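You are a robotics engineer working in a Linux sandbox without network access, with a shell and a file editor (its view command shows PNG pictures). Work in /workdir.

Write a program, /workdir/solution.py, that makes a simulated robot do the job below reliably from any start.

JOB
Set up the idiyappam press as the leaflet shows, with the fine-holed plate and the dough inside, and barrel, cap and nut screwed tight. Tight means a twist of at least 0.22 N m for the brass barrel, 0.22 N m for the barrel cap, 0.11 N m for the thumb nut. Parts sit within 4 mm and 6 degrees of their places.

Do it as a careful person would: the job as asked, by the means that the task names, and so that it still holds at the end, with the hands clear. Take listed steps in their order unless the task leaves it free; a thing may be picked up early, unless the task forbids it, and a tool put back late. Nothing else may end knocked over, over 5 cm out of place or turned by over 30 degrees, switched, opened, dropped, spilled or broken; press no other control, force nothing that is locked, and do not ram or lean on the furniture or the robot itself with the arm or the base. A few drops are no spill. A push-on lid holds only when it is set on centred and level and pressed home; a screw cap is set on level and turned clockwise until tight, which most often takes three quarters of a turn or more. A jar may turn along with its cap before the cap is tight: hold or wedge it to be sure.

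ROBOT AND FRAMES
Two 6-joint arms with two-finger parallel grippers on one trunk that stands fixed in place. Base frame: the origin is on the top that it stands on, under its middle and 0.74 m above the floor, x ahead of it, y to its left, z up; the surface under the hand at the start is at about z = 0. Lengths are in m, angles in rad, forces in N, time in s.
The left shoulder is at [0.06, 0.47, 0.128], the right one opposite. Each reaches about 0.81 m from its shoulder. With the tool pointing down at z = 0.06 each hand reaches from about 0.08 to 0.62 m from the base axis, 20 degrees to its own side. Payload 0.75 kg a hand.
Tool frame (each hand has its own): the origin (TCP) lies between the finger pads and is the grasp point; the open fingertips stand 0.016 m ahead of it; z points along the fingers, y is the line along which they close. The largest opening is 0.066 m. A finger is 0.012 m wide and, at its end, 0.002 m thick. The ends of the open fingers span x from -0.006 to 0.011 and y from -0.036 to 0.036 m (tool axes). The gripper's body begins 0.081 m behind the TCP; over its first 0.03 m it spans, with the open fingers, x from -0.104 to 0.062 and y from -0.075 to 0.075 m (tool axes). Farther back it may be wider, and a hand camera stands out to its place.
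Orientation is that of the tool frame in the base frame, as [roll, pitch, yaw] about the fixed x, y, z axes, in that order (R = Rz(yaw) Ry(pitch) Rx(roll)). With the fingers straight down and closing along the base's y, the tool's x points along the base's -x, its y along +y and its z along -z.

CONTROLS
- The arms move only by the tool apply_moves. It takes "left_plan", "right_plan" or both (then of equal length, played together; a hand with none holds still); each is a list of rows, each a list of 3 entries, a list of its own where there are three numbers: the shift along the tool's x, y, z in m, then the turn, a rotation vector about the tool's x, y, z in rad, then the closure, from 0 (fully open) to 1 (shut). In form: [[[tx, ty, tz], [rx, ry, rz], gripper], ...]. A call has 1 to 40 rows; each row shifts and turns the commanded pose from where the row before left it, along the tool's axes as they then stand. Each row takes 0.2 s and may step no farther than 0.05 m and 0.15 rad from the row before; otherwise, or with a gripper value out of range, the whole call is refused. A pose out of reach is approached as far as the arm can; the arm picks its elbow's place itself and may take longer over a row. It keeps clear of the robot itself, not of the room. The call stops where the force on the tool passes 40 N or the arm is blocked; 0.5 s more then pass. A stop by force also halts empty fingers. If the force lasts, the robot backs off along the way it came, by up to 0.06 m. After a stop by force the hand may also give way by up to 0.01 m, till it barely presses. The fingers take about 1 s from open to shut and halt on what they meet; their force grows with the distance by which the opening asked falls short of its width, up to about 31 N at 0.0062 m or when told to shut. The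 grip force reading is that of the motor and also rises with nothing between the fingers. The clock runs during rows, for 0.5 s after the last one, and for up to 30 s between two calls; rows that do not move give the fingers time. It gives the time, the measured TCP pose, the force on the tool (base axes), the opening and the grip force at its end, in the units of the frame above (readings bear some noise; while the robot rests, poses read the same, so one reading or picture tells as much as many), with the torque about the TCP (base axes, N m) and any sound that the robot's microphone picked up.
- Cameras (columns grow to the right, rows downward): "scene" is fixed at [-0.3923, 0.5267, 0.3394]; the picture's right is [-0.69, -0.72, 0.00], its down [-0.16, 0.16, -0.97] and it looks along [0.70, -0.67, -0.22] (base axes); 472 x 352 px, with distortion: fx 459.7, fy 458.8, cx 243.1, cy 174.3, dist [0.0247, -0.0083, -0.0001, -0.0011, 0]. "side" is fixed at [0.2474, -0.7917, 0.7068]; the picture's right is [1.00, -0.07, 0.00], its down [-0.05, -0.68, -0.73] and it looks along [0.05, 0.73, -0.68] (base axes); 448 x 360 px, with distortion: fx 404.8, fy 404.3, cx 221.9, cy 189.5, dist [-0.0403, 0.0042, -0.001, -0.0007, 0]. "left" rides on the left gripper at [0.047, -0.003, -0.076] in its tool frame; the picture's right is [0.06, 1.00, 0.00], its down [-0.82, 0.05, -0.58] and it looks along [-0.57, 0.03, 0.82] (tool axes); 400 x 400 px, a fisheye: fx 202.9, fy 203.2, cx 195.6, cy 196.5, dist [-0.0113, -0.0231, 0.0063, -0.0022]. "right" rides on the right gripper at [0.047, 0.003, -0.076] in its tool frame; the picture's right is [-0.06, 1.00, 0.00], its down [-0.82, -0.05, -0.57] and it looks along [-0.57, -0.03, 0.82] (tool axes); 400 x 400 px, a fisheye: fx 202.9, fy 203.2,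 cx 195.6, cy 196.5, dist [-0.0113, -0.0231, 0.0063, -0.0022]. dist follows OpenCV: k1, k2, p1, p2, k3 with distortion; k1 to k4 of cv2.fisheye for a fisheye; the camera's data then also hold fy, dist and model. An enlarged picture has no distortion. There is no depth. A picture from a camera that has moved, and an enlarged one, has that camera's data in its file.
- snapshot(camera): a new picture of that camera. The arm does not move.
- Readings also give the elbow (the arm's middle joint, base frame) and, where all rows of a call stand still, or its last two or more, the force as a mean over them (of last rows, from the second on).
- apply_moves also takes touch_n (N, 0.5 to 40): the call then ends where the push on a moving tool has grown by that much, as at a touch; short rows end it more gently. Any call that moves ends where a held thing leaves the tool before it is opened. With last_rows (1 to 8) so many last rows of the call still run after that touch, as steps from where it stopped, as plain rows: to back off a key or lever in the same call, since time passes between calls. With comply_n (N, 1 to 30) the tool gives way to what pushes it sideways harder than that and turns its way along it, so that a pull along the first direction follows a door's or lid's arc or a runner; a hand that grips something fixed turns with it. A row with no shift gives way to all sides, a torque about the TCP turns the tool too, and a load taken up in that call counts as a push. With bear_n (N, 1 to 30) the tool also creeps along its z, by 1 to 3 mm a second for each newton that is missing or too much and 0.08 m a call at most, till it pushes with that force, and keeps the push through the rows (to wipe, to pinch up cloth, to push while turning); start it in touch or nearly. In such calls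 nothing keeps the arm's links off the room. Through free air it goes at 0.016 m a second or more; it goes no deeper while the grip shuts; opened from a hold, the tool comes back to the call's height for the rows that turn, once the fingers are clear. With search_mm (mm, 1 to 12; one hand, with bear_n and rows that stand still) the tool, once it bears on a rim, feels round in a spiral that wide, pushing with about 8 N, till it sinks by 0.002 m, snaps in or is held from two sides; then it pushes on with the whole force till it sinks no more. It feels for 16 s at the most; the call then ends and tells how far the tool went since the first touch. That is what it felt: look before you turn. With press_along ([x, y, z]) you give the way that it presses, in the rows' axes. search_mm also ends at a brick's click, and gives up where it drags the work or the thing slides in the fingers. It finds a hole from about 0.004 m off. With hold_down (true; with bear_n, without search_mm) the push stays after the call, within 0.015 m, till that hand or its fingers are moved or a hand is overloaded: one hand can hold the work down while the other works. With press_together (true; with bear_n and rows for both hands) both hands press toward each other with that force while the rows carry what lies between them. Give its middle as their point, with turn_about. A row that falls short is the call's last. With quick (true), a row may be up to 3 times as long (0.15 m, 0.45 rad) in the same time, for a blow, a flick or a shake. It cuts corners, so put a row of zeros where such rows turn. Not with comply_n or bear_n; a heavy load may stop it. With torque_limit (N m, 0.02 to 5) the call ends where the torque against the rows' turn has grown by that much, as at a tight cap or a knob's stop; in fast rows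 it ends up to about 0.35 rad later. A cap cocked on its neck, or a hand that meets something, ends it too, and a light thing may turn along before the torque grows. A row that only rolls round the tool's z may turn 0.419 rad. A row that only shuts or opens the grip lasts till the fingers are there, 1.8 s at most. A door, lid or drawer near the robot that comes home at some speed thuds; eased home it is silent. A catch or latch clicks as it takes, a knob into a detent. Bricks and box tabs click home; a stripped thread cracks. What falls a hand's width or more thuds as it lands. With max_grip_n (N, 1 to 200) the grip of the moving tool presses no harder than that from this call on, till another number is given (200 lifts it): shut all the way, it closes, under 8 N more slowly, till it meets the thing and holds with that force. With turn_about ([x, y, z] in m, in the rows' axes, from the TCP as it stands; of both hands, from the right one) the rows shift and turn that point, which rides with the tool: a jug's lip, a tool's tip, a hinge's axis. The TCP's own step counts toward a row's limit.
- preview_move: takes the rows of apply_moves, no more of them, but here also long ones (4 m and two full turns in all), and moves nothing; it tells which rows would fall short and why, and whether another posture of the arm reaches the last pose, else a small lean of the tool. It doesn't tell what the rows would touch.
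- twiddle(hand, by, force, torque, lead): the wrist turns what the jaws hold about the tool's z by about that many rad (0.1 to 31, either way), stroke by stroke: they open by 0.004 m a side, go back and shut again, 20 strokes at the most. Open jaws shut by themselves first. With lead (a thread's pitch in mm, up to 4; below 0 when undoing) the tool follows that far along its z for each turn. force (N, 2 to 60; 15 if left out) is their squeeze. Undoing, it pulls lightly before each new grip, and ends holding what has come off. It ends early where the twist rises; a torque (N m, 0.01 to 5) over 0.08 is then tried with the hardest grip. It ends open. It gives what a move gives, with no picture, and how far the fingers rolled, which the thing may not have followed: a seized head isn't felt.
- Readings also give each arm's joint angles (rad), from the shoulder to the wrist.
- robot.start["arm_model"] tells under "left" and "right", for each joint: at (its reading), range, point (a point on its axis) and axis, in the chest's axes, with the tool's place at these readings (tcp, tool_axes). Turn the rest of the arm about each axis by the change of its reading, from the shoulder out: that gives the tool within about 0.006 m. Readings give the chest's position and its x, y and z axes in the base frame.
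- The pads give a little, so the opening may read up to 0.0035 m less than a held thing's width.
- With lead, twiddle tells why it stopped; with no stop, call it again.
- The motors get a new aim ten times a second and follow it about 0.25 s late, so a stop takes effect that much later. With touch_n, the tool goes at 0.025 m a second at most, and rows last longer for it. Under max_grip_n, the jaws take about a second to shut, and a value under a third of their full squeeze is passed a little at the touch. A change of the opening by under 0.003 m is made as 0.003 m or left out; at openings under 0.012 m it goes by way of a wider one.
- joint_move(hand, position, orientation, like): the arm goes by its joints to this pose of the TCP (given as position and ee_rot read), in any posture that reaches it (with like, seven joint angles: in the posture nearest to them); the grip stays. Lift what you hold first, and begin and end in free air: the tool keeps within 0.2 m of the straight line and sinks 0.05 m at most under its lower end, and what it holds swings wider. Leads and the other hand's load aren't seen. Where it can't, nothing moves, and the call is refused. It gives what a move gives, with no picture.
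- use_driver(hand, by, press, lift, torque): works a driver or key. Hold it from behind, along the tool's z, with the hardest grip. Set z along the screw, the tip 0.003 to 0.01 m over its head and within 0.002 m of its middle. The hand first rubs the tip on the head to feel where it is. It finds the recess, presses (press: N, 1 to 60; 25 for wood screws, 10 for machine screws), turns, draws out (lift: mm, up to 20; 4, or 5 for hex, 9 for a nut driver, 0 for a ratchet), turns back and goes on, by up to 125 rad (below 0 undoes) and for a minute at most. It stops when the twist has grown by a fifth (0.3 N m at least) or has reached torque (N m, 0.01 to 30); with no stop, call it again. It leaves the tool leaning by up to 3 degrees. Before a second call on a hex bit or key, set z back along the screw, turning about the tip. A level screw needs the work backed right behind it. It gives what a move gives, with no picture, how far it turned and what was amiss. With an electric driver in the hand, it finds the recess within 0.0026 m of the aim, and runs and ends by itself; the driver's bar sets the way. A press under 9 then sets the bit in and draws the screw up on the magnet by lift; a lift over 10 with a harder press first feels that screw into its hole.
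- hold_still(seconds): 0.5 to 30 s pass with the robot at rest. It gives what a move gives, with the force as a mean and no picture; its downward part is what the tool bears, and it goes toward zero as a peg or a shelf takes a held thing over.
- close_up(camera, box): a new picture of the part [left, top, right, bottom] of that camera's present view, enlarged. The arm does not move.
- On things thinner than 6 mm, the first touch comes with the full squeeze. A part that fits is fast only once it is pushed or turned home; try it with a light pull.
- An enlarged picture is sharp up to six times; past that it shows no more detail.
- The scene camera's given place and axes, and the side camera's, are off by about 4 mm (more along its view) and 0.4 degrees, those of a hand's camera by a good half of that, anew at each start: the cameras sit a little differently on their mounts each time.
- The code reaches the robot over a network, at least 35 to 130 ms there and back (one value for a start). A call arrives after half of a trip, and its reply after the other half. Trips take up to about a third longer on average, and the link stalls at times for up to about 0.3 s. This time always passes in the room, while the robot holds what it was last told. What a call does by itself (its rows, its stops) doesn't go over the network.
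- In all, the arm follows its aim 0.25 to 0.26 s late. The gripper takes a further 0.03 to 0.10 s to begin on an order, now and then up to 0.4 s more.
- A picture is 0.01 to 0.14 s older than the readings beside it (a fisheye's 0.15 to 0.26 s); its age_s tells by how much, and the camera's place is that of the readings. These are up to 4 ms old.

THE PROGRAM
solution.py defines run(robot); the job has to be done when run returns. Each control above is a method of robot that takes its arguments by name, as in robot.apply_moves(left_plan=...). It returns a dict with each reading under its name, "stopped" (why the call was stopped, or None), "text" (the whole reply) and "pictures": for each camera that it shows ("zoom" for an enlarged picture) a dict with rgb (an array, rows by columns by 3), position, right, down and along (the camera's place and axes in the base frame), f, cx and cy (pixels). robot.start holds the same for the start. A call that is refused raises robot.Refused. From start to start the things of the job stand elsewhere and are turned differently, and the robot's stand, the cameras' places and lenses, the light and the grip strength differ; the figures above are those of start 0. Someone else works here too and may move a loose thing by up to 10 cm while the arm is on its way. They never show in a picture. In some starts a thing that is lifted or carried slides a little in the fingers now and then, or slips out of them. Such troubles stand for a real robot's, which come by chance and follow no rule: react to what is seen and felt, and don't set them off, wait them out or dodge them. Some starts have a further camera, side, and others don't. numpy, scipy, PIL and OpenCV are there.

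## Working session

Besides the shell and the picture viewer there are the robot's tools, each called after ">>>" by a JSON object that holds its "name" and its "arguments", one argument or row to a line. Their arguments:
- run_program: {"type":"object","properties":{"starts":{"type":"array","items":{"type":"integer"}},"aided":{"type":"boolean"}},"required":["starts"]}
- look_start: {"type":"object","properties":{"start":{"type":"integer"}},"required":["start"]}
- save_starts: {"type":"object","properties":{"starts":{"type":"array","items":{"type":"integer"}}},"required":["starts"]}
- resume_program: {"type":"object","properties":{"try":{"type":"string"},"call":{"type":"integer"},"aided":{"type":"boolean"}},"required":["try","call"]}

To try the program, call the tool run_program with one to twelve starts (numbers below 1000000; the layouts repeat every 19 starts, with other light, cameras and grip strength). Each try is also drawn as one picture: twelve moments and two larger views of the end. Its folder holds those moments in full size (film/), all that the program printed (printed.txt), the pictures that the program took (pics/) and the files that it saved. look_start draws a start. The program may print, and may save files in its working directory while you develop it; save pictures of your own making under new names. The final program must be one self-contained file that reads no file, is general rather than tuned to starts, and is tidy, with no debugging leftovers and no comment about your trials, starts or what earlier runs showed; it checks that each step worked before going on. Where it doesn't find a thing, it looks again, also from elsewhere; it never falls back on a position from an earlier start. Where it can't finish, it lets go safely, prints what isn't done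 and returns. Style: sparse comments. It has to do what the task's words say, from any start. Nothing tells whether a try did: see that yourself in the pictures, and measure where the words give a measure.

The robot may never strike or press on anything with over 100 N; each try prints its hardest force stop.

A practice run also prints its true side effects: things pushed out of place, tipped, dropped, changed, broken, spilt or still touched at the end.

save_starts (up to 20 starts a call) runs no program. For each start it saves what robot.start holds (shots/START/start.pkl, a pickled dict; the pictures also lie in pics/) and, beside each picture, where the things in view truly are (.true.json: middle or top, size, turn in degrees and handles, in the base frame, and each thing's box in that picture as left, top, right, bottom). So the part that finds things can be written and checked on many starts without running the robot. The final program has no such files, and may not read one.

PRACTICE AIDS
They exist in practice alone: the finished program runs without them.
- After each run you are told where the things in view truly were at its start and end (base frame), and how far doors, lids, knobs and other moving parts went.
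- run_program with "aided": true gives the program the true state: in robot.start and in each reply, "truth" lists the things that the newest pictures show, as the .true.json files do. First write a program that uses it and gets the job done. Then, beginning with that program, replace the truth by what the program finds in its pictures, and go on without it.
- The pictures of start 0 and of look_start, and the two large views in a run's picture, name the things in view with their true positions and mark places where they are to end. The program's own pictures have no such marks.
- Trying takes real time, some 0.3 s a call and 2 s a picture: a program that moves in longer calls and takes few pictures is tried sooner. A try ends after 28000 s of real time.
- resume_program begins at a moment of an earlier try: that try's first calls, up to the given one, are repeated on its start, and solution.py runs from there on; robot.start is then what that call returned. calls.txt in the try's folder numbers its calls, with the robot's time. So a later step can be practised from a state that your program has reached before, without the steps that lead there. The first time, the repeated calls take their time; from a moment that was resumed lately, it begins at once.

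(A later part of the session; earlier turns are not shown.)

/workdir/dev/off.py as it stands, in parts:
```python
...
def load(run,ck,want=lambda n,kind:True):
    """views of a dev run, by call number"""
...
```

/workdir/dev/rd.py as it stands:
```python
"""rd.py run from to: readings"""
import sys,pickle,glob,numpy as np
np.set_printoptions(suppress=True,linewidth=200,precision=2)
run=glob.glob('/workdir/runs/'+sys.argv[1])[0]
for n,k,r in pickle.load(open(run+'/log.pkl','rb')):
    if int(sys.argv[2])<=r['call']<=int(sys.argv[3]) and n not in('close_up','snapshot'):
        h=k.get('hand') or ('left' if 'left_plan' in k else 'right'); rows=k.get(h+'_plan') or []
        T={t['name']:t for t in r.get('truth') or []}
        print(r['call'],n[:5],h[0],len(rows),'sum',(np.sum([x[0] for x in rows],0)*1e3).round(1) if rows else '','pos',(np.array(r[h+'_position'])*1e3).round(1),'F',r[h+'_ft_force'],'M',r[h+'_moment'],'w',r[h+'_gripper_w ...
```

```bash
cd /workdir && python3 dev/rd.py 055_start44 691 725 'press stand' 'cross handle' 'brass plunger' | cut -c1-260; python3 dev/mont.py /tmp/m.png 3 0.9 runs/055_start44/v0693.jpg runs/055_start44/v0705.jpg runs/055_start44/v0719.jpg; cat dev/mont.py
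```

```text
695 apply r 7 sum [0. 0. 0.] pos [223.1 -91.3 256.1] F [-1.8, -4.5, -1.2] M [0.06, -0.03, 0.01] w 0.0505 g 0.0 None ([0.223, -0.086, 0.036], 87.0, 0) ([0.223, -0.086, 0.205], 62.0, 0) ([0.223, -0.086, 0.171], -30.0, 0)
697 apply r 2 sum [ 3.3 -1.9 16.7] pos [223.2 -91.6 234.1] F [4.0, 6.1, 2.4] M [-0.11, 0.12, 0.02] w 0.0505 g 0.1 None ([0.223, -0.086, 0.036], 87.0, 0) ([0.223, -0.086, 0.205], 62.0, 0) ([0.223, -0.086, 0.171], -30.0, 0)
698 apply r 1 sum [0.1 0.2 0.2] pos [223.1 -92.2 234. ] F [3.9, 6.4, 2.8] M [-0.18, 0.04, -0.01] w 0.0505 g 0.0 None ([0.223, -0.086, 0.036], 87.0, 0) ([0.223, -0.086, 0.205], 62.0, 0) ([0.223, -0.086, 0.171], -30.0, 0)
699 apply r 1 sum [-1.8  0.8  3.1] pos [223.  -91.8 234.1] F [0.5, 1.0, -0.4] M [0.05, -0.04, 0.0] w 0.0505 g 0.0 None ([0.223, -0.086, 0.036], 87.0, 0) ([0.223, -0.086, 0.205], 62.0, 0) ([0.223, -0.086, 0.171], -30.0, 0)
700 apply r 3 sum [0. 0. 0.] pos [223.  -91.8 234.2] F [0.1, -1.0, 0.2] M [0.16, 0.04, 0.02] w 0.027 g 25.7 None ([0.223, -0.086, 0.036], 87.0, 0) ([0.222, -0.086, 0.205], 62.0, 0) ([0.222, -0.086, 0.171], -30.0, 0)
701 apply r 6 sum [0. 0. 0.] pos [223.8 -92.  234.1] F [2.2, 4.3, 3.3] M [-0.19, 0.0, 0.02] w 0.027 g 25.5 None ([0.223, -0.086, 0.036], 87.0, 0) ([0.222, -0.086, 0.205], 42.0, 1) ([0.223, -0.086, 0.171], -49.0, 1)
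702 apply r 2 sum [0. 0. 0.] pos [224.1 -92.2 234. ] F [0.8, 0.2, 0.4] M [0.03, 0.04, -0.01] w 0.05 g 0.0 None ([0.223, -0.086, 0.036], 87.0, 0) ([0.223, -0.086, 0.205], 42.0, 0) ([0.223, -0.087, 0.171], -50.0, 0)
703 apply r 4 sum [ -1.4  -0.3 -18.5] pos [224.1 -91.8 254.6] F [-2.9, -6.2, -2.8] M [0.15, -0.1, -0.03] w 0.05 g 0.0 None ([0.223, -0.086, 0.036], 87.0, 0) ([0.223, -0.086, 0.205], 42.0, 0) ([0.223, -0.087, 0.171], -50.0, 0)
707 apply r 2 sum [0. 0. 0.] pos [223.9 -91.7 254.7] F [-1.9, -5.4, -2.9] M [0.16, -0.07, -0.02] w 0.05 g 0.0 None ([0.223, -0.086, 0.036], 87.0, 0) ([0.223, -0.086, 0.205], 42.0, 0) ([0.223, -0.087, 0.171], -50.0, 0)
709 apply r 2 sum [ 3.  -1.6 15.1] pos [224.5 -92.3 235. ] F [1.6, 6.9, 1.1] M [-0.14, 0.02, -0.05] w 0.05 g 0.0 None ([0.223, -0.086, 0.036], 87.0, 0) ([0.223, -0.086, 0.205], 42.0, 0) ([0.223, -0.087, 0.171], -50.0, 0)
710 apply r 1 sum [-1.4 -0.6  5.4] pos [225.3 -93.4 233.4] F [2.0, 3.7, 3.0] M [-0.07, 0.06, 0.02] w 0.05 g 0.1 None ([0.223, -0.086, 0.036], 87.0, 0) ([0.223, -0.086, 0.205], 42.0, 0) ([0.223, -0.087, 0.171], -50.0, 0)
711 apply r 1 sum [-3.   1.1  2. ] pos [225.5 -93.5 233.4] F [-1.6, -3.7, -0.5] M [0.03, 0.03, 0.02] w 0.05 g 0.0 None ([0.223, -0.086, 0.036], 87.0, 0) ([0.223, -0.086, 0.205], 42.0, 0) ([0.223, -0.087, 0.171], -50.0, 0)
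712 apply r 1 sum [ 0.2  1.4 -0. ] pos [225.  -92.6 233.1] F [-3.2, -5.3, -2.4] M [0.13, -0.07, -0.01] w 0.05 g 0.0 None ([0.223, -0.086, 0.036], 87.0, 0) ([0.223, -0.086, 0.205], 42.0, 0) ([0.223, -0.087, 0.171], -50.0, 0)
713 apply r 1 sum [ 2.  -1.1 -3.2] pos [224.7 -92.4 233.3] F [0.1, 0.3, 0.7] M [-0.16, 0.02, -0.01] w 0.05 g 0.0 None ([0.223, -0.086, 0.036], 87.0, 0) ([0.223, -0.086, 0.205], 42.0, 0) ([0.223, -0.087, 0.171], -50.0, 0)
714 apply r 3 sum [0. 0. 0.] pos [224.5 -92.3 233.4] F [0.7, 1.7, 2.8] M [-0.18, 0.04, -0.01] w 0.027 g 25.8 None ([0.223, -0.086, 0.036], 87.0, 0) ([0.223, -0.086, 0.205], 42.0, 0) ([0.223, -0.086, 0.171], -50.0, 0)
715 apply r 3 sum [0. 0. 0.] pos [224.4 -92.  233.8] F [-0.9, -0.1, 1.1] M [0.13, 0.05, 0.05] w 0.027 g 26.0 None ([0.223, -0.086, 0.036], 87.0, 0) ([0.223, -0.086, 0.205], 35.0, 0) ([0.223, -0.086, 0.171], -56.0, 0)
716 apply r 2 sum [0. 0. 0.] pos [224.7 -92.1 233.9] F [0.3, -1.6, -1.7] M [0.14, -0.03, 0.07] w 0.05 g 0.1 None ([0.223, -0.086, 0.036], 87.0, 0) ([0.223, -0.086, 0.204], 35.0, 0) ([0.223, -0.087, 0.171], -56.0, 0)
717 apply r 4 sum [ -1.2   0.9 -19.2] pos [224.9 -91.4 254.7] F [-2.4, -5.5, -3.9] M [0.12, -0.09, 0.0] w 0.05 g 0.0 None ([0.223, -0.086, 0.036], 87.0, 0) ([0.223, -0.086, 0.204], 35.0, 0) ([0.223, -0.087, 0.171], -56.0, 0)
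721 apply l 1 sum [0. 0. 0.] pos [294.2 501.7 251. ] F [0.7, -0.4, -0.7] M [0.05, -0.15, 0.01] w 0.066 g 0.0 None ([0.223, -0.086, 0.036], 87.0, 0) ([0.223, -0.086, 0.204], 35.0, 0) ([0.223, -0.087, 0.171], -56.0, 0)
722 apply r 1 sum [0. 0. 0.] pos [224.8 -91.1 254.9] F [1.0, 3.4, 2.2] M [-0.14, 0.0, -0.01] w 0.066 g 0.1 None ([0.223, -0.086, 0.036], 87.0, 0) ([0.223, -0.086, 0.204], 35.0, 0) ([0.223, -0.087, 0.171], -56.0, 0)
723 apply r 17 sum [ 207.7 -397.6   -0.2] pos [ 292.6 -496.5  253.4] F [4.2, 0.3, 2.3] M [0.02, 0.18, -0.01] w 0.066 g 0.1 None ([0.223, -0.086, 0.036], 87.0, 0) ([0.223, -0.086, 0.204], 35.0, 0) ([0.223, -0.087, 0.171], -56.0, 0)
import sys,cv2,numpy as np
def mont(files,out,cols=3,scale=1.0,label=True):
    ims=[]
    for f in files:
        im=cv2.imread(f) if isinstance(f,str) else f
        im=cv2.resize(im,None,fx=scale,fy=scale,interpolation=cv2.INTER_CUBIC if scale>1 else cv2.INTER_AREA)
        if label and isinstance(f,str): cv2.putText(im,f.split('/')[-1][:-4],(2,12),0,0.45,(0,255,0),1)
        ims.append(im)
    h=max(i.shape[0] for i in ims); w=max(i.shape[1] for i in ims)
    rows=(len(ims)+cols-1)//cols
    M=np.zeros((rows*h,cols*w,3),np.uint8)
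    for k,i in enumerate(ims): M[k//cols*h:k//cols*h+i.shape[0],k%cols*w:k%cols*w+i.shape[1]]=i
    cv2.imwrite(out,M)
if __name__=='__main__':
    mont(sys.argv[4:],sys.argv[1],int(sys.argv[2]),float(sys.argv[3]))
```

View /tmp/m.png

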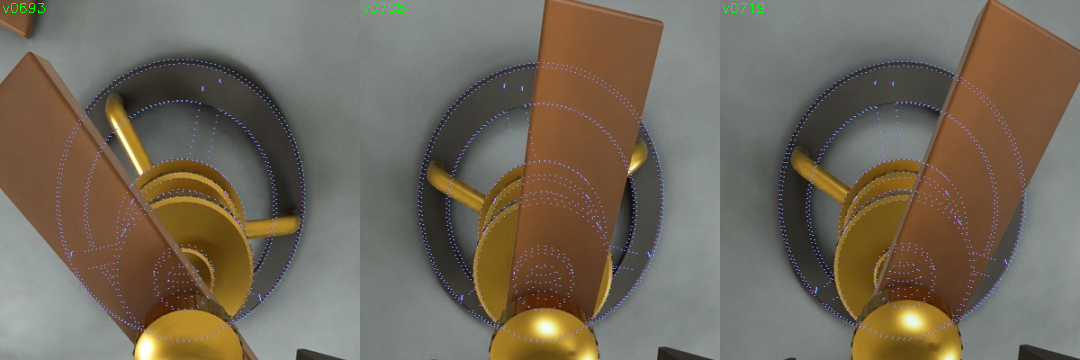

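```bash
cd /workdir && cat > dev/sy.py <<'E'
"""sy.py batch: changes of the stand's true pose"""
import sys,pickle,glob,numpy as np
for run in sorted(glob.glob('/workdir/runs/'+sys.argv[1]+'*')):
    last=None; out=[]
    for n,k,r in pickle.load(open(run+'/log.pkl','rb')):
        for t in r.get('truth') or []:
            if t['name']=='press stand':
                s=np.r_[np.array(t['centre'][:2])*1e3,t['yaw']]
                if last is None or np.abs(s-last).max()>2.5: out.append(f"{r['call']}:{s.round().astype(int).tolist()}"); last=s
    print(run.split('_')[-1],*out[:12])
E
python3 dev/sy.py 055; python3 dev/lg.py 055_start44 | cut -c1-400 | head -20
```

```text
start44 0:[223, -86, 87]
start45 0:[159, -55, -97] 66:[193, -128, -98]
start49 0:[199, 40, -77]
start50 0:[258, -102, 91]
start53 0:[186, -31, 105]
start56 0:[390, -24, -55] 67:[327, 33, -56] 106:[325, 37, -55] 107:[323, 42, -53] 108:[319, 48, -51] 109:[314, 53, -49] 110:[310, 56, -48] 111:[307, 58, -48] 112:[287, 51, -50] 114:[290, 48, -50]
start58 0:[233, 105, -73]
start60 0:[181, 4, 160] 71:[180, 8, 159] 73:[182, 12, 158] 74:[193, 16, 158]
start62 0:[188, 8, 114] 73:[187, 11, 114] 76:[189, 15, 114] 77:[192, 18, 115] 78:[197, 21, 114] 79:[218, 31, 116]
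start65 0:[276, 11, -102] 65:[235, 53, -101]
start67 0:[229, -106, -178]
start72 0:[186, -31, 105]
# 055_start44
h0 h61 
 61 fine: l15 
 86 barr: l60 lowq@104(barr 0.22) X@104<the barrel is not seen between the fingers> RECOVER@104 lowq@108(barr 0.19) lowq@112(barr 0.23) lowq@140(barr 0.32) lowq@140(barr 0.32) 
 140 barr: l60 lowq@157(barr 0.28) X@157<the barrel is not seen between the fingers> RECOVER@157 lowq@161(barr 0.25) lowq@194(barr 0.30) lowq@194(barr 0.31) 
 194 barr: r60 5.2 5.2 5.2 0.4T 0.1T lowq@287(stan 0.57) 
 288 doug: l30 
 324 plun: r0 
 357 cap:: r0 W@381(2.7>-0.3 at 224) 5.2 5.2 5.2 0.3T 0.1T 
 467 hand: r0 lowq@499(plun 0.59) 
 500 nut:: r0 5.2 5.2 5.2 5.2 5.2 5.2 5.2 1.4T 0.0T 1.3T 0.1T | end  720 1256 
```

```bash
cd /workdir && cat > dev/sy2.py <<'E'
import sys,pickle,glob,numpy as np
for run in sorted(glob.glob('/workdir/runs/'+sys.argv[1]+'*')):
    tr={}
    for n,k,r in pickle.load(open(run+'/log.pkl','rb')):
        for t in r.get('truth') or []:
            if t['name']=='press stand': y=t['yaw']
        tr[r['call']]=y
    out=[]
    for f in sorted(glob.glob(run+'/ck_*.pkl'),key=lambda f:int(f.split('_')[-1][:-4])):
        s=pickle.load(open(f,'rb')); T=s['T'][0]
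        if T is not None: out.append(f"{s['n']}:{(np.degrees(np.arctan2(T[1,0],T[0,0]))-tr[s['n']]+60)%120-60:.0f}")
    print(run.split('_')[-1],*out)
E
python3 dev/sy2.py 055; grep -n "fit stand" runs/055_start44/log.txt | cut -c1-130 | sed -n 1,40p
```

```text
start44 61:-0 86:-0 104:-0 140:-45 157:-49 194:-38 223:-37 288:-35 324:-35 357:-37 409:-43 467:-45 500:-31 530:-45
start45 61:-1 67:1 92:0 117:0 144:0 206:-0 242:-0 276:-0 343:-0 401:-0 436:-0 469:-0
start49 61:0 87:0 130:0 192:0 226:0 260:0 328:-0 385:0 442:0 475:0
start50 61:-0 86:0 102:0 138:-0 156:0 192:-0 209:0 245:-0 262:0 297:-0
start53 61:-0 87:-0 116:-0 174:-0 210:-0 243:-0 311:-0 374:-0 407:0 413:0 443:-0 445:-0 454:-0 482:-0 490:-0 518:-0 526:-0 554:-0
start56 62:0 68:1 93:0 143:1 186:1 253:0 291:0 326:0 391:0 447:0 504:0 538:0
start58 61:0 88:-0 116:0 188:0 225:0 256:-0 324:-0 373:-0 430:0 462:-0
start60 61:-1 105:-0 135:-0 202:-0 235:-0 270:-0 340:-0 398:-0 452:-0 485:-0
start62 61:1 111:1 156:1 215:1 250:1 284:1 352:1 408:1 430:1 457:1 511:1 543:1
start65 61:0 66:-1 90:-0 115:0 155:-0 213:-0 247:-0 283:-0 354:-0 411:-0 466:0 496:-0
start67 85:1 109:1 154:0 218:0 254:0 287:0 353:0 396:0 431:0 461:0
start72 61:-0 88:-0 115:-0 186:1 224:1 257:1 321:1 382:1 419:1 427:1 455:1 461:1 485:1 494:1 528:0 530:0 534:0 558:1
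29:  74  157    fit stand q0.71 d [-0.3 -0.5  0.7 -0.   0.  -0.1] at [227.9 -86.9   0.7] L0.0 err [ 5.  -0.8  1.2]
39:  85  170     fit stand q0.75 d [ 0.1  0.4 -0.1 -0.  -0.   0.1] at [228.1 -86.5  -0.1] L0.0 err [ 5.1 -0.5  0.4]
56: 102  200    fit stand q0.72 d [ 0.2  0.6 -0.  -0.  -0.   0.1] at [228.3 -86.   -0. ] L0.0 err [5.3 0.1 0.5]
92: 155  351    fit stand q0.63 d [ 0.7  0.5 -0.2 -0.  -0.  -4.6] at [228.2 -86.   -0.2] L0.0 err [5.2 0.  0.3]
128: 210  506    fit stand q0.65 d [ 0.2 -0.7 -0.4 -0.1 -0.   1.4] at [227.8 -87.1  -0.4] L0.1 err [ 4.8 -1.   0.1]
138: 222  521     fit stand q0.63 d [-0.1  0.2 -0.1 -0.   0.  -0.9] at [227.8 -86.9  -0.1] L0.1 err [ 4.8 -0.8  0.4]
176: 287  620     fit stand q0.57 d [-0.2  0.4  0.  -0.  -0.1  2.5] at [227.6 -86.5   0. ] L0.1 err [ 4.6 -0.4  0.5]
194: 303  650    fit stand q0.70 d [ 0.4  0.3  0.1  0.  -0.  -2. ] at [228.  -86.2   0.1] L0.1 err [ 5.  -0.1  0.6]
205: 322  673     fit stand q0.67 d [ 0.3  0.2 -0.1  0.  -0.1  2.5] at [228.3 -86.   -0.1] L0.1 err [5.3 0.1 0.4]
223: 338  700    fit stand q0.68 d [-0.5 -0.1 -0.3  0.  -0.2 -0.9] at [227.8 -86.   -0.3] L0.2 err [4.7 0.  0.2]
234: 355  722     fit stand q0.68 d [ 0.2 -0.2 -0.6 -0.1 -0.2 -2. ] at [228.  -86.2  -0.6] L0.2 err [ 4.9 -0.1 -0.1]
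252: 371  744    fit stand q0.64 d [ 0.2  0.2 -0.  -0.  -0.2  2.4] at [228.2 -86.   -0. ] L0.2 err [5.1 0.  0.5]
264: 407  795     fit stand q0.66 d [-0.7 -0.3 -0.1 -0.  -0.1 -7.5] at [227.5 -86.3  -0.1] L0.1 err [ 4.5 -0.2  0.4]
300: 465  882     fit stand q0.62 d [-0.4 -0.5 -0.5 -0.  -0.1 -2.1] at [227.1 -86.8  -0.5] L0.1 err [ 4.1 -0.7  0. ]
319: 480  900    fit stand q0.71 d [ 0.6  1.1 -0.5  0.  -0.2 11.1] at [227.7 -85.7  -0.5] L0.2 err [4.6 0.4 0. ]
332: 498  928     fit stand q0.65 d [ 0.2 -0.6  0.1 -0.  -0.1  3. ] at [227.9 -86.3   0.1] L0.1 err [ 4.8 -0.2  0.6]
350: 513  947    fit stand q0.64 d [ 0.   0.2 -0.3 -0.  -0.1 -7.9] at [227.9 -86.1  -0.3] L0.1 err [4.9 0.  0.2]
365: 528  962     fit stand q0.63 d [-0.4 -0.  -0.3 -0.  -0.1 -7. ] at [227.6 -86.1  -0.3] L0.1 err [ 4.6 -0.   0.2]
430: 635 1151     fit stand q0.66 d [-0.1 -1.   0.3 -0.1 -0.1  2. ] at [227.5 -87.    0.3] L0.2 err [ 4.5 -0.9  0.8]
437: 651 1172     fit stand q0.66 d [-0.2  0.9 -0.5 -0.1 -0.2 -1.2] at [227.3 -86.1  -0.5] L0.2 err [ 4.3 -0.1  0. ]
461: 689 1226     fit stand q0.64 d [ 0.  -0.4  0.2 -0.1 -0.2  0.6] at [227.4 -86.5   0.2] L0.2 err [ 4.3 -0.4  0.7]
469: 693 1226    fit stand q0.65 d [ 0.  -0.1 -0.3 -0.  -0.2 -1.8] at [227.4 -86.6  -0.3] L0.2 err [ 4.3 -0.5  0.2]
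476: 705 1242    fit stand q0.61 d [ 0.4  0.7  0.1 -0.  -0.2 -6.4] at [227.7 -85.9   0.1] L0.2 err [4.7 0.2 0.6]
483: 719 1256    fit stand q0.65 d [-0.  -0.1  0.  -0.1 -0.2  1. ] at [227.7 -86.    0. ] L0.2 err [4.7 0.1 0.5]
```

```bash
cd /workdir && sed -n 1,150p src/g_find.py; python3 dev/lg.py 055_start56 60 118 | cut -c1-170 | grep -v "fit\|lower"
```

```text
# ---------------------------------------------------------------- finding things

ON_TABLE = [0.01, 0.01, 0.0001, 0.002, 0.002, 0.3]
NEAR_BY = [0.008, 0.008, 0.003, 0.015, 0.015, 0.3]
ROUGHLY = [0.02, 0.02, 0.02, 0.1, 0.1, 0.3]
ANYHOW = [0.02, 0.02, 0.02, 0.3, 0.3, 0.3]


def overlap(view, thing, T):
    """How well the thing at T covers its colour in the view (None if out of sight), and a better T."""
    pieces = [view.project(apply(T, P)) for P in thing.patch.pieces]
    uv, middle = np.concatenate(pieces), apply(T, thing.patch.middle)
    if view.sample(view.free, uv).mean() < 0.55:
        return None, T
    pad = int(0.012 * view.focal[0] / norm(middle - view.eye)) + 1
    low, high = np.clip(uv.min(0) - pad, 0, None).astype(int), np.clip(uv.max(0) + pad, 0, view.size).astype(int)
    window = np.s_[low[1]:high[1], low[0]:high[0]]
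    free = view.free[window]
    drawn = paint(np.zeros(free.shape, np.uint8), [piece - low for piece in pieces], 1)
    seen = view.colours[thing.colour][window] & free & (cv2.dilate(drawn, np.ones((2 * pad + 1,) * 2)) > 0)
    drawn = (drawn > 0) & free
    if not seen.any() or not drawn.any():
        return 0.0, T
    step = (np.argwhere(seen).mean(0) - np.argwhere(drawn).mean(0))[::-1]
    shift = view.at_height(view.project(middle[None]) + step, middle[2])[0] - middle
    return (seen & drawn).sum() / (seen | drawn).sum(), shifted(T, shift)


def match(views, thing, T):
    scores = [s for s in (overlap(view, thing, T)[0] for view in views) if s is not None]
    return sum(scores) / (len(scores) + 0.2)


def turned(thing, T, angle):
    middle = pose(thing.centre(T))
    return middle @ spin(angle) @ inverse(middle) @ T


def matched(thing, T, like):
    """T turned about its own axis, as far as the thing's symmetry allows, to be most like another pose."""
    turn = heading(like[:3, 0] @ T[:3, :3])
    return T @ spin(turn - wrap(turn, thing.period) if thing.period else turn)


def is_round(thing, T):
    return not thing.period and abs(T[2, 2]) > 0.99


def align(view, thing, T):
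    """T shifted and turned on the table to cover the thing's colour."""
    for angle in (0.2, 0.1, 0.05):
        options = [T] if is_round(thing, T) else [turned(thing, T, a) for a in (0, -angle, angle)]
        T = max((overlap(view, thing, S) for S in options), key=lambda result: result[0] or 0)[1]
    return T


def blobs(view, colour):
    """Middles and areas of the patches of a colour; thin glints are left out."""
    mask = (view.colours[colour] & view.free).astype(np.uint8)
    kernel = np.ones((1 + 2 * int(view.focal[0] / 100),) * 2, np.uint8)
    mask = cv2.morphologyEx(mask, cv2.MORPH_OPEN if colour in ("steel", "white") else cv2.MORPH_CLOSE, kernel)
    _, _, stats, middles = cv2.connectedComponentsWithStats(mask)
    return [(uv, area) for uv, area in zip(middles[1:], stats[1:, 4]) if area > 25]


def guesses(view, thing, allowed):
    for (uv, area), rest in itertools.product(blobs(view, thing.colour), thing.rests):
        middle = apply(rest, thing.patch.middle)
        spot = view.at_height(uv, middle[2])[0]
        extent = np.sqrt(area) * norm(spot - view.eye) / view.focal[0]
        if allowed(spot) and 0.35 < extent / thing.patch.radius < 3:
            period = thing.period if thing.period and rest[2, 2] > 0.99 else 2 * np.pi
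            angles = [0] if is_round(thing, rest) else np.arange(0, period - 0.01, 0.45)
            options = [pose(spot) @ spin(a) @ pose(-middle) @ rest for a in angles]
            scored = sorted(((overlap(view, thing, T)[0] or 0, i) for i, T in enumerate(options)), reverse=True)
            yield from (align(view, thing, options[i]) for score, i in scored[:2] if score > 0.25)


def alike(thing, A, B):
    turn = abs(wrap(heading(A[:, 0]) - heading(B[:, 0]), thing.period or 2 * np.pi))
    return norm(A[:3, 3] - B[:3, 3]) < 0.008 and A[:3, 2] @ B[:3, 2] > 0.95 and (turn < 0.3 or is_round(thing, A))


def candidates(views, thing, allowed, hiders=(), spread=ON_TABLE):
    """The likeliest poses of the thing, best first, each with a score of colour and edges."""
    scored = [(match(views, thing, T), T) for view in views for T in guesses(view, thing, allowed)]
    distinct = []
    for score, T in sorted(scored, key=lambda item: -item[0]):
        if score > 0.25 and len(distinct) < 5 and not any(alike(thing, T, S) for S in distinct):
            distinct.append(T)
    found = []
    for T in distinct:
        near = sorted(views, key=lambda view: -(overlap(view, thing, T)[0] or 0))[:4]
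        blurs = WIDE[4 - min(int(near[0].focal[0] / 100), 4):]
        fit = Fit(near, thing.shape, T, spread, hiders, blurs)
        found.append(((match(views, thing, fit.T) + fit.quality) / 2, fit.T))
    return sorted(found, key=lambda item: 0.05 * lean(item[1]) - item[0])


class Strays:
    """Pictures that are 1 where a colour shows that no known thing explains, and -1 where it is absent."""

    def __init__(self, views, colour, known):
        self.views, self.pictures = views, []
        for view in views:
            grain = view.focal[0] / 150
            kernel = np.ones((int(2 * grain),) * 2)
            shown = cv2.morphologyEx(view.colours[colour].astype(np.uint8), cv2.MORPH_CLOSE, kernel)
            pieces = [view.project(apply(thing.T, P)) for thing in known for P in thing.patch.pieces]
            self.pictures.append(cv2.GaussianBlur(paint((2.0 * shown - 1) * view.free, pieces, 0), (0, 0), grain))

    def likeliest_spot(self):
        grid = np.moveaxis(np.mgrid[-0.1:0.6:0.005, -0.66:0.66:0.005, 0.008:0.04:0.012], 0, -1)
        P = grid.reshape(-1, 3)
        votes = sum(view.sample(picture, view.project(P)) for view, picture in zip(self.views, self.pictures))
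        votes = cv2.GaussianBlur(votes.reshape(grid.shape[:3]), (0, 0), 1.4)
        return P[votes.argmax()] if votes.max() > 0.5 else None

    def covered(self, clouds):
        """For each cloud of points, about how much of the colour it covers, less what it covers besides."""
        total = 0
        for view, picture in zip(self.views, self.pictures):
            uv = view.project(clouds.reshape(-1, 3))
            share = view.sample(picture, uv).reshape(len(clouds), -1).mean(1)
            uv = uv.reshape(len(clouds), -1, 2) / view.focal
            uv -= uv.mean(1, keepdims=True)
            total += share * np.sqrt(np.abs(np.linalg.det(uv.transpose(0, 2, 1) @ uv)))
        return total

    def poses(self, thing, spot, count=300):
        """Unlike poses near the spot in which the thing covers its colour, by a random search; best first."""
        random = np.random.default_rng(0)
        X = random.choice(thing.shape.points, 90) - thing.shape.middle
        R, p, best = Rotation.random(count, random).as_matrix(), np.tile(spot, (count, 1)), np.full(count, -np.inf)
        agility = random.choice([0, 0.5], (count, 1))  # half of them keep their turn, so that no way of lying is lost
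        for step in np.geomspace(1, 0.04, 150):
            new_R = Rotation.from_rotvec(step * agility * random.normal(size=p.shape)).as_matrix() @ R
            new_p = p + step * 0.012 * random.normal(size=p.shape)
            new_p[:, 2] = np.maximum(new_p[:, 2], -(new_R[:, 2] @ X.T).min(1))
            score = self.covered(X @ new_R.transpose(0, 2, 1) + new_p[:, None])
            better = score > best
            R[better], p[better], best[better] = new_R[better], new_p[better], score[better]
        steepest, found = max(np.pi / 2, *map(lean, thing.rests)) + 0.2, []
        for i in np.argsort(-best):
            T = pose(p[i], R[i]) @ pose(-thing.shape.middle)
            if best[i] > 0.5 * best.max() and lean(T) < steepest and all(T[:3, 2] @ S[:3, 2] < 0.93 for S in found):
                found.append(T)
        return found
# 055_start56
60 134 hole_count . [429 380 24]L0
60 134 -> hole_count 0
62 136 hole_count . [431 300 23]L0
62 136 -> hole_count 61
62 136 -> take_stock stand [0 2 1] fine-ho [-3 2 1] barrel [-3 2 0] dough [-3 1 0] plunger [0 0 0] cap [3 0 0] handle [2 1 0] nut [3 2 -1] leaflet [0 8 -1] plate r [-4 1 
62 136 == mount fine-holed plate: ck_62
62 136 mount fine-ho
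62 136 place_stand
68 150 x the stand is not where it was
68 150 x the stand is not where it was
68 150 == recover: ck_68
68 150 recover fine-ho
68 150 free_hands
70 152 take_stock fine-ho
88 191 find_press (.,.,.,.)
88 191 -> find_press True
88 191 search (.,.,.,.) fine-ho
88 191 -> search fine-ho [-6 82 0] [428 380 22]L0 true [0.434, 0.298, 0.026] yaw -89.0 tilt 0
91 207 hole_count . [429 380 23]L0
91 207 -> hole_count 0
93 210 hole_count . [431 300 23]L0
93 210 -> hole_count 61
93 210 -> take_stock stand [-1 -1 0] fine-ho [-3 2 1] barrel [-2 2 0] dough [-3 0 0] plunger [0 0 0] cap [3 0 0] handle [2 1 0] nut [3 2 -1] leaflet [0 8 -1] plate r [-4 
93 210 == mount fine-holed plate: ck_93
93 210 mount fine-ho
93 210 place_stand
103 227 close_on left stand
104 228 -> close_on w54.6
118 240 hop fine-ho left tilt 0 None
118 240 pick left fine-ho [-3 -1 20]L180
```

```bash
cd /workdir && cat > dev/zq.py <<'E'
"""zq.py batch: plunger/dough heights at the end and when they first stayed low"""
import sys,pickle,glob,numpy as np
for run in sorted(glob.glob('/workdir/runs/'+sys.argv[1]+'*')):
    L=pickle.load(open(run+'/log.pkl','rb')); Z=[]; T={}
    n0=[int(l.split()[0]) for l in open(run+'/log.txt') if '== mount cap' in l]
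    if not n0: continue
    for n,k,r in L:
        for t in r.get('truth') or []: T[t['name']]=t
        if r['call']>=n0[0]: Z.append((r['call'],round(T['brass plunger']['centre'][2]*1e3),round(T['dough roll']['centre'][2]*1e3)))
    s=''; last=None
    for c,p,d in Z:
        if (p,d)!=last: s+=f' {c}:{p-173},{d-98}'; last=(p,d)
    marks=[l.split()[0]+l.split()[3][0]+l.split()[4][0] for l in open(run+'/log.txt') if '== mount' in l or '== tighten' in l][-5:]
    print(run.split('_')[-1],marks,s[:330],'...',s[-40:],T['dough roll']['size'])
E
python3 dev/zq.py 055; python3 - <<'E'
import pickle
L=pickle.load(open('/workdir/runs/055_start44/log.pkl','rb'))
for n,k,r in L[::-1]:
    t=[t for t in r.get('truth') or [] if t['name'] in('dough roll','brass plunger')]
    if len(t)==2: print(t); break
E
```

```text
start44 ['357mc', '409tc', '467mh', '500mn', '530tn']  357:0,1 391:1,1 392:0,0 393:0,1 492:-1,0 493:0,0 494:-1,0 496:0,1 523:-1,0 526:0,0 540:1,1 584:1,0 585:1,1 612:0,0 617:1,0 620:1,1 624:1,0 625:0,0 646:1,1 647:0,0 648:-1,0 649:-2,-1 663:-1,0 670:0,0 685:-1,0 686:-2,-1 ... 2,-1 663:-1,0 670:0,0 685:-1,0 686:-2,-1 [0.039, 0.039, 0.045]
start45 ['276mc', '343tc', '401mh', '436mn', '469tn']  276:0,1 325:0,0 326:0,1 327:1,1 328:0,1 329:1,1 331:0,1 428:0,0 430:0,1 431:-1,0 432:0,1 460:0,0 463:1,1 465:-1,0 466:-2,-1 483:-1,0 484:0,0 494:1,1 532:2,1 534:1,1 537:1,0 544:1,1 546:2,1 547:1,1 579:0,0 591:1,0 592:0,0 595:1,0 597:-1,0 598:-2,-1 610:-1,0 626:0,0 633:0,1 634:0,0 641:1,1 642:0,0 647:-1,0 648:-2,-1 ... 4:0,0 641:1,1 642:0,0 647:-1,0 648:-2,-1 [0.039, 0.039, 0.045]
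start49 ['260mc', '328tc', '385mh', '442mn', '475tn']  260:0,1 312:1,1 314:0,1 317:1,1 318:0,1 322:0,0 323:0,1 432:1,1 433:0,1 434:-2,-1 435:0,1 437:0,0 438:0,1 467:-1,0 471:0,0 485:0,1 486:0,0 487:0,1 498:1,1 524:2,1 525:1,1 540:2,1 542:1,1 559:1,0 560:0,0 562:1,1 572:1,0 573:0,0 574:1,1 576:0,0 589:1,1 590:0,0 603:0,1 608:1,1 612:0,1 620:1,1 622:0,0 638:1,1 640:0,0 ...  612:0,1 620:1,1 622:0,0 638:1,1 640:0,0 [0.039, 0.039, 0.045]
start53 ['407mn', '445mn', '482mn', '518mn', '554mn']  243:0,1 320:0,0 321:0,1 399:-1,-1 400:0,0 401:0,1 ... 20:0,0 321:0,1 399:-1,-1 400:0,0 401:0,1 [0.039, 0.039, 0.045]
start56 ['326mc', '391tc', '447mh', '504mn', '538tn']  326:0,1 374:1,1 375:0,0 378:0,1 379:1,1 381:0,0 383:0,1 496:-1,0 497:1,1 498:0,0 500:0,1 530:1,1 531:0,0 534:-2,-1 549:-1,0 553:0,0 562:1,1 565:0,0 571:1,1 574:0,1 575:0,0 583:1,1 587:0,0 592:1,1 607:0,0 611:0,1 613:0,0 614:1,1 621:1,0 622:1,1 631:-1,0 632:-1,-1 633:-1,0 634:0,0 649:-2,-1 650:-3,-1 661:-2,-1 678:-1,0 696:-2,-1  ... -1 678:-1,0 696:-2,-1 710:-1,0 712:-2,-1 [0.039, 0.039, 0.045]
start58 ['256mc', '324tc', '373mh', '430mn', '462tn']  256:0,1 310:1,1 311:0,1 422:0,0 423:0,1 425:0,0 426:0,1 454:0,0 455:0,1 456:1,1 458:0,0 472:1,1 557:0,0 558:-1,0 560:0,0 591:0,1 593:-1,0 594:-2,-1 609:-2,0 610:-1,0 622:0,0 631:-2,-1 ... 2,-1 609:-2,0 610:-1,0 622:0,0 631:-2,-1 [0.039, 0.039, 0.045]
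start60 ['270mc', '340tc', '398mh', '452mn', '485tn']  270:0,1 445:1,1 446:0,1 447:0,0 448:0,1 477:1,1 478:0,0 481:-2,-1 497:-1,0 507:0,0 511:-1,0 528:0,0 578:-1,0 579:-2,-1 580:-1,0 581:0,0 593:1,0 594:1,1 596:-1,0 597:-2,-1 609:-1,0 610:0,0 624:0,1 627:1,1 631:0,0 643:1,1 644:0,0 662:1,1 664:-1,0 665:-2,-1 ... 3:1,1 644:0,0 662:1,1 664:-1,0 665:-2,-1 [0.039, 0.039, 0.045]
start62 ['352tc', '408mh', '457mh', '511mn', '543tn']  284:0,1 335:1,1 336:0,1 342:1,1 345:0,1 503:-1,0 504:0,0 505:1,1 506:0,0 507:0,1 536:0,0 554:1,1 622:2,1 627:1,1 633:2,1 635:1,1 643:0,0 644:-1,0 645:0,0 654:1,0 656:0,0 691:1,1 702:0,0 706:1,1 707:0,0 708:1,1 712:-1,0 713:-2,-1 ... 6:1,1 707:0,0 708:1,1 712:-1,0 713:-2,-1 [0.039, 0.039, 0.045]
start65 ['283mc', '354tc', '411mh', '466mn', '496tn']  283:0,1 335:1,1 336:0,1 337:0,0 338:0,1 341:0,0 342:0,1 345:0,0 347:0,1 458:-1,0 459:0,0 462:0,1 488:0,0 489:-1,0 490:0,0 506:1,1 526:1,0 527:1,1 536:2,1 538:1,1 544:2,1 546:1,1 579:0,0 580:-1,0 581:0,0 597:-1,0 598:-2,-1 610:-1,0 611:-2,-1 612:-1,0 626:0,0 640:0,1 641:1,1 642:0,1 643:1,1 644:0,0 646:-1,0 647:-2,-1 661:-1,0 662 ... :0,0 646:-1,0 647:-2,-1 661:-1,0 662:0,0 [0.039, 0.039, 0.045]
start67 ['287mc', '353tc', '396mh', '431mn', '461tn']  287:0,1 336:0,0 337:0,1 340:1,1 341:0,1 422:0,0 423:-1,-1 424:1,1 425:-1,-1 427:0,1 453:0,0 454:0,1 455:0,0 457:-1,-1 458:-2,-1 472:-1,-1 473:-1,0 475:0,0 488:1,1 490:1,0 496:1,1 499:1,0 504:1,1 508:0,0 514:1,1 516:1,0 519:1,1 521:1,0 523:0,0 526:1,1 529:0,0 534:0,1 535:1,1 537:1,0 538:0,0 544:1,1 545:-2,-1 547:-1,-1 548:-1,0 5 ...  603:0,0 608:1,1 611:0,0 628:1,1 630:0,0 [0.039, 0.039, 0.045]
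start72 ['419mn', '455mn', '485mn', '530mn', '558mn']  257:0,1 411:0,0 413:0,1 414:0,0 415:0,1 ...  257:0,1 411:0,0 413:0,1 414:0,0 415:0,1 [0.039, 0.039, 0.045]
[{'name': 'dough roll', 'centre': [0.222, -0.086, 0.097], 'size': [0.039, 0.039, 0.045], 'yaw': -40.0, 'tilt': 0, 'foot_top_z': [0.075, 0.12]}, {'name': 'brass plunger', 'centre': [0.223, -0.087, 0.171], 'size': [0.041, 0.041, 0.105], 'yaw': -56.0, 'tilt': 0, 'foot_top_z': [0.119, 0.224]}]
```

```bash
cd /workdir && python3 dev/rd.py 055_start44 643 651 'cross handle' | cut -c1-200;  python3 dev/rd.py 055_start44 660 671 'cross handle' | cut -c1-200; python3 dev/rd.py 055_start44 682 688 'cross handle' | cut -c1-200; echo; python3 dev/rd.py 055_start45 644 650 'cross handle' | cut -c1-200; python3 dev/rd.py 055_start58 628 633 'cross handle' | cut -c1-200;python3 dev/rd.py 055_start65 659 664 'cross handle' | cut -c1-200
```

```text
643 apply r 1 sum [-0.   0.2 -0.2] pos [224.  -92.9 234.4] F [-2.0, -3.4, -2.2] M [0.14, -0.09, 0.0] w 0.0503 g 0.0 None ([0.223, -0.086, 0.207], -22.0, 0)
644 apply r 1 sum [ 0.2  0.4 -0.4] pos [224.1 -92.9 234.5] F [-2.7, -5.0, -3.0] M [0.14, -0.09, 0.01] w 0.0503 g 0.0 None ([0.223, -0.086, 0.207], -22.0, 0)
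645 apply r 1 sum [ 1.9 -0.8 -2.5] pos [223.9 -92.7 235.1] F [1.0, 4.1, 1.1] M [-0.14, 0.01, 0.02] w 0.0503 g 0.0 None ([0.223, -0.086, 0.207], -22.0, 0)
646 apply r 3 sum [0. 0. 0.] pos [223.6 -92.6 235.1] F [-1.2, -0.8, 0.8] M [0.19, 0.0, -0.03] w 0.027 g 25.1 None ([0.223, -0.086, 0.207], -22.0, 0)
647 apply r 20 sum [0. 0. 0.] pos [223.7 -92.8 235. ] F [-0.8, -0.4, -0.3] M [0.12, 0.06, -0.03] w 0.027 g 26.4 None ([0.222, -0.086, 0.207], 61.0, 0)
648 apply r 2 sum [0. 0. 0.] pos [224.  -92.9 235.1] F [0.1, -0.7, -1.4] M [0.14, -0.01, -0.05] w 0.05 g 0.2 None ([0.222, -0.086, 0.205], 62.0, 0)
649 apply r 4 sum [ -0.9  -0.3 -19. ] pos [224.1 -92.3 256. ] F [-2.9, -4.6, -2.8] M [0.16, -0.15, 0.0] w 0.05 g 0.1 None ([0.222, -0.086, 0.205], 62.0, 0)
660 apply l 1 sum [ 1.3 -0.1 -0.7] pos [248.8 -28.2 203.2] F [-2.7, 2.7, 1.5] M [0.1, -0.08, 0.06] w 0.0457 g 0.0 None ([0.222, -0.086, 0.205], 62.0, 0)
661 apply l 1 sum [ 2.2 -0.7 -1.1] pos [249.2 -28.3 203.9] F [-0.5, 1.4, -1.0] M [-0.03, 0.02, -0.11] w 0.0457 g 0.3 None ([0.222, -0.086, 0.205], 62.0, 0)
662 apply l 1 sum [1.9 2.1 0.5] pos [249.3 -28.4 203.9] F [-1.2, 0.2, -0.4] M [0.03, -0.03, 0.06] w 0.0457 g 0.1 None ([0.222, -0.086, 0.205], 62.0, 0)
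663 apply l 3 sum [0. 0. 0.] pos [249.6 -28.4 204.4] F [-0.1, 0.5, 0.9] M [0.02, 0.06, 0.07] w 0.023 g 26.1 None ([0.222, -0.086, 0.205], 62.0, 0)
664 apply r 6 sum [0. 0. 0.] pos [224.5 -91.2 256.2] F [-0.5, -0.6, 0.3] M [-0.06, 0.07, 0.02] w 0.05 g 0.0 None ([0.222, -0.086, 0.205], 62.0, 0)
666 apply r 2 sum [-2.3  1.3 15.4] pos [225.  -92.1 235.6] F [3.0, 6.1, 2.4] M [-0.11, 0.12, 0.01] w 0.05 g 0.0 None ([0.222, -0.086, 0.206], 62.0, 0)
667 apply r 1 sum [-0.6 -0.6  0.4] pos [224.8 -92.6 234.8] F [4.1, 6.2, 2.4] M [-0.1, 0.1, 0.01] w 0.05 g 0.0 None ([0.222, -0.086, 0.206], 62.0, 0)
668 apply r 1 sum [-0.1 -0.2  0.8] pos [223.8 -93.  234.2] F [3.2, 5.8, 2.0] M [-0.17, 0.11, -0.01] w 0.05 g 0.1 None ([0.222, -0.086, 0.206], 62.0, 0)
669 apply r 1 sum [ 1.5 -0.1  2.9] pos [223.6 -92.8 234. ] F [1.1, 0.1, -0.4] M [0.09, -0.11, -0.03] w 0.05 g 0.0 None ([0.222, -0.086, 0.206], 62.0, 0)
670 apply r 3 sum [0. 0. 0.] pos [223.  -92.9 234.2] F [1.2, 2.2, 0.7] M [-0.11, -0.02, -0.04] w 0.027 g 26.0 None ([0.222, -0.086, 0.206], 62.0, 0)
671 apply r 39 sum [0.  0.  0.8] pos [222.2 -91.8 234.7] F [0.4, 1.1, 1.4] M [-0.05, 0.13, -0.22] w 0.0262 g 25.6 stopped in row 11 (right hand) ([0.222, -0.086, 0.206], 62.0, 0)
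682 apply r 1 sum [-0.   0.  -0.1] pos [222.9 -92.1 235.7] F [1.0, 2.8, 1.7] M [-0.14, 0.01, -0.04] w 0.0265 g 25.8 None ([0.222, -0.086, 0.206], 62.0, 0)
683 apply r 1 sum [0. 0. 0.] pos [222.8 -92.  235.7] F [1.1, 2.3, 0.9] M [-0.18, 0.01, 0.01] w 0.0505 g 0.1 None ([0.222, -0.086, 0.206], 62.0, 0)
684 apply r 4 sum [  0.6  -0.9 -18.4] pos [223.  -91.5 255.7] F [-2.6, -5.3, -3.2] M [0.15, -0.05, -0.03] w 0.0505 g 0.0 None ([0.222, -0.086, 0.206], 62.0, 0)
685 apply l 2 sum [0. 0. 0.] pos [249.8 -28.5 205.7] F [-0.6, 0.2, 0.0] M [0.05, -0.01, 0.03] w 0.046 g 0.0 None ([0.223, -0.086, 0.205], 62.0, 0)
686 joint l 0 sum  pos [249.8 -28.6 205.8] F [0.2, 0.5, -0.6] M [0.01, 0.02, 0.03] w 0.046 g 0.0 None ([0.223, -0.086, 0.205], 62.0, 0)
687 apply l 5 sum [  3.1   2.7 -61.2] pos [278.8  23.6 206.1] F [3.8, -5.8, -2.8] M [0.04, -0.01, 0.14] w 0.046 g 0.0 None ([0.223, -0.086, 0.205], 62.0, 0)
688 apply l 27 sum [  16.2  319.6 -324.2] pos [296.7 500.7 251.6] F [4.2, -0.1, 1.3] M [-0.02, -0.18, 0.0] w 0.046 g 0.1 None ([0.223, -0.086, 0.205], 62.0, 0)

644 apply r 1 sum [ 0.3 -0.2  0.2] pos [ 192.1 -128.4  236.9] F [-0.1, -0.7, 1.0] M [-0.12, 0.05, -0.04] w 0.0264 g 33.0 None ([0.194, -0.128, 0.207], 62.0, 0)
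645 apply r 1 sum [0. 0. 0.] pos [ 191.8 -129.   237.3] F [-0.4, -3.3, -1.9] M [0.13, -0.12, 0.01] w 0.0505 g 0.1 None ([0.194, -0.128, 0.207], 62.0, 0)
646 apply r 4 sum [  0.4  -0.6 -20. ] pos [ 192.  -128.3  255.7] F [-2.9, -4.0, -4.0] M [0.11, -0.12, 0.01] w 0.0505 g 0.0 None ([0.194, -0.128, 0.207], 62.0, 0)
647 apply l 2 sum [0. 0. 0.] pos [225.3 -70.1 209.2] F [0.6, 0.6, 0.0] M [-0.02, 0.02, 0.03] w 0.0458 g 0.0 None ([0.194, -0.128, 0.205], 62.0, 0)
648 joint l 0 sum  pos [225.3 -70.1 209.2] F [-0.5, -0.1, -0.9] M [-0.02, 0.02, 0.08] w 0.0458 g 0.0 None ([0.194, -0.128, 0.204], 62.0, 0)
649 apply l 4 sum [  3.9   2.2 -61.3] pos [254.6 -16.7 211.9] F [3.3, -5.1, -2.4] M [0.02, -0.04, 0.17] w 0.0458 g 0.1 None ([0.194, -0.128, 0.204], 62.0, 0)
650 apply l 28 sum [  22.6  323.1 -363.5] pos [295.7 499.7 250.7] F [4.0, 0.0, 0.7] M [-0.01, -0.14, 0.02] w 0.0458 g 0.0 None ([0.194, -0.128, 0.204], 62.0, 0)
628 apply l 1 sum [-0.2  0.5 -0.7] pos [228.9 107.5 234.7] F [1.5, -3.3, 1.2] M [0.07, 0.24, 0.02] w 0.0259 g 22.6 None ([0.232, 0.105, 0.206], -71.0, 0)
629 apply l 1 sum [0. 0. 0.] pos [228.6 107.4 234.7] F [1.4, -2.2, 0.4] M [0.14, 0.11, -0.02] w 0.0501 g 0.1 None ([0.233, 0.105, 0.206], -71.0, 0)
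630 apply l 4 sum [  2.4  -0.5 -18. ] pos [228.4 107.7 255.3] F [-2.6, 6.2, -2.9] M [-0.08, -0.13, 0.0] w 0.0501 g 0.1 None ([0.233, 0.105, 0.206], -71.0, 0)
631 apply r 2 sum [0. 0. 0.] pos [262.4  41.3 209. ] F [0.0, -0.5, 0.7] M [-0.08, -0.03, -0.03] w 0.0461 g 0.1 None ([0.232, 0.105, 0.205], -71.0, 0)
632 joint r 0 sum  pos [262.3  41.3 209. ] F [0.9, 1.3, -1.5] M [0.04, 0.03, 0.06] w 0.0461 g 0.1 None ([0.232, 0.105, 0.204], -71.0, 0)
633 apply r 4 sum [  5.2  -1.5 -61.3] pos [282.9 -14.3 211.9] F [4.0, 5.1, -2.3] M [-0.11, -0.04, -0.15] w 0.0461 g 0.0 None ([0.232, 0.105, 0.204], -71.0, 0)
659 apply l 1 sum [-1.7 -0.6  4.6] pos [232.4  47.5 232. ] F [-0.4, 0.9, -0.5] M [-0.04, -0.04, 0.0] w 0.0503 g 0.1 None ([0.235, 0.052, 0.205], -59.0, 0)
660 apply l 3 sum [0. 0. 0.] pos [232.4  47.5 232.2] F [-0.6, -0.8, 0.2] M [-0.01, -0.02, 0.01] w 0.0268 g 33.2 None ([0.235, 0.052, 0.205], -59.0, 0)
661 apply l 5 sum [0. 0. 0.] pos [231.9  47.3 232.4] F [1.1, -2.7, 2.5] M [0.15, 0.08, 0.01] w 0.0268 g 32.6 None ([0.234, 0.052, 0.205], -42.0, 0)
662 apply l 2 sum [0. 0. 0.] pos [231.9  47.3 232.4] F [1.8, -2.9, 2.5] M [0.16, 0.01, -0.03] w 0.0507 g 0.0 None ([0.234, 0.053, 0.207], -42.0, 0)
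663 apply l 4 sum [ -1.8  -0.5 -17.8] pos [231.4  47.2 253.3] F [-1.8, 6.3, -3.3] M [-0.15, -0.08, 0.04] w 0.0507 g 0.0 None ([0.234, 0.053, 0.207], -42.0, 0)
```

```bash
cd /workdir && cat > dev/zr.py <<'E'
import sys,pickle,glob,numpy as np
w=lambda a,p:int((a+p/2)%p-p/2)
for run in sorted(glob.glob('/workdir/runs/'+sys.argv[1]+'*')):
    L=pickle.load(open(run+'/log.pkl','rb')); T={}; g={'left':0,'right':0}; last=None; out=[]
    n0=[int(l.split()[0]) for l in open(run+'/log.txt') if '== tighten cap' in l]
    if not n0: continue
    for n,k,r in L:
        for t in r.get('truth') or []: T[t['name']]=t
        for h in g: g[h]=r.get(h+'_grip_force',g[h])
        if r['call']>=n0[0] and max(g.values())<1 and n=='close_up':
            P=T['brass plunger']; y=P['yaw']
            s=(round(P['centre'][2]*1e3)-173,'h'*(T['cross handle']['centre'][2]>0.19)+'n'*(T['thumb nut']['centre'][2]>0.2),*[w(y-T[x]['yaw'],360) for x in('press stand','brass barrel','dough roll')])
            if last is None or s[:2]!=last[:2] or abs(s[2]-last[2])>3: out.append(f"{r['call']}:{s[0]}{s[1]} s{s[2]} d{s[4]}"); last=s
    print(run.split('_')[-1],' | '.join(out))
E
python3 dev/zr.py 055
```

```text
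start44 409:0 s-122 d3 | 498:0h s164 d-69 | 528:0hn s162 d-71 | 650:-2hn s-117 d7 | 704:-2hn s-137 d-11 | 718:-2hn s-143 d-16
start45 343:0 s-126 d72 | 434:0h s-113 d84 | 467:-2hn s-113 d84 | 601:-2hn s-120 d76 | 613:-1hn s160 d4 | 651:-2hn s160 d4 | 667:-2hn s179 d22
start49 328:0 s-46 d-130 | 440:0h s-73 d-156 | 473:0hn s-73 d-156 | 592:0hn s-163 d116 | 642:0hn s-179 d101
start53 311:0 s-118 d22 | 405:0h s-46 d90
start56 391:0 s19 d20 | 502:0h s-9 d-7 | 536:-2hn s-10 d-8 | 653:-3hn s-16 d-14 | 664:-2hn s70 d69 | 714:-2hn s90 d88
start58 324:0 s161 d-143 | 428:0h s105 d162 | 460:0hn s105 d162 | 579:0hn s90 d148 | 595:-2hn s4 d64
start60 340:0 s159 d-6 | 450:0h s-120 d74 | 483:-2hn s-120 d74 | 612:0hn s-39 d147 | 666:-2hn s-59 d128
start62 352:0 s20 d-142 | 509:0h s4 d-157 | 541:0hn s5 d-156 | 665:0hn s-13 d-174 | 680:0hn s-90 d112 | 716:-2hn s-90 d112 | 731:-2hn s-94 d108
start65 354:0 s164 d119 | 464:0h s132 d88 | 494:0hn s132 d88 | 601:-2hn s131 d87 | 614:-1hn s42 d3 | 650:-2hn s42 d3 | 664:0hn s60 d20
start67 353:0 s-79 d88 | 429:0h s-33 d131 | 459:-2hn s-33 d131 | 567:0hn s-38 d126 | 579:0hn s-112 d52 | 632:0hn s-121 d43
start72 321:0 s-122 d12 | 417:0h s-45 d86
```

```bash
cd /workdir && cat > dev/hp.py <<'E'
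import sys,pickle,glob,numpy as np
w=lambda a,p:int((a+p/2)%p-p/2)
for run in sorted(glob.glob('/workdir/runs/'+sys.argv[1]+'*')):
    L=pickle.load(open(run+'/log.pkl','rb')); T={}; last=None; out=[]
    n0=[int(l.split()[0]) for l in open(run+'/log.txt') if '== mount nut' in l]
    if not n0: continue
    for n,k,r in L:
        for t in r.get('truth') or []: T[t['name']]=t
        if r['call']>=n0[0]-int(sys.argv[2]):
            s=w(T['cross handle']['yaw']-T['brass plunger']['yaw'],90)
            if last is None or abs(s-last)>1: out.append(f"{r['call']}:{s}"); last=s
    print(run.split('_')[-1],n0[0],' '.join(out))
E
python3 dev/hp.py 055 12; python3 dev/lg.py 055_start62 | cut -c1-300 | tail -5
```

```text
start44 500 488:15 493:4 494:-1 540:2
start45 436 424:14 429:-4 430:1
start49 442 430:-27 435:5 436:0
start53 407 395:-17 400:-4 401:1
start56 504 492:-30 497:4 498:-2 549:0
start58 430 418:33 423:4 424:-1
start60 452 440:-8 445:-4 446:1 551:-1
start62 511 499:-16 504:3 505:-1 612:4
start65 466 454:-33 459:4 460:-1
start67 431 419:-43 424:-4 425:1
start72 419 407:-12 412:-4 413:1
 250 plun: r15 
 284 cap:: r15 [370 20 0]L0 l0 5.2 5.2 5.2 0.4T 0.1T 
 408 hand: r0 [340 -10 0]L0 l0 lowq@430(hand 0.36) X@430<the handle is not where it was> RECOVER@430 lowq@457(hand 0.26) lowq@457(hand 0.22) lowq@457(hand 0.23) lowq@457(hand 0.23) 
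 457 hand: r0 [340 0 0]L0 l0 
 511 nut:: r15 5.2 5.2 5.2 5.2 5.2 5.2 5.2 1.7T 0.1T 1.4T 0.2T | end  733 1138 
```

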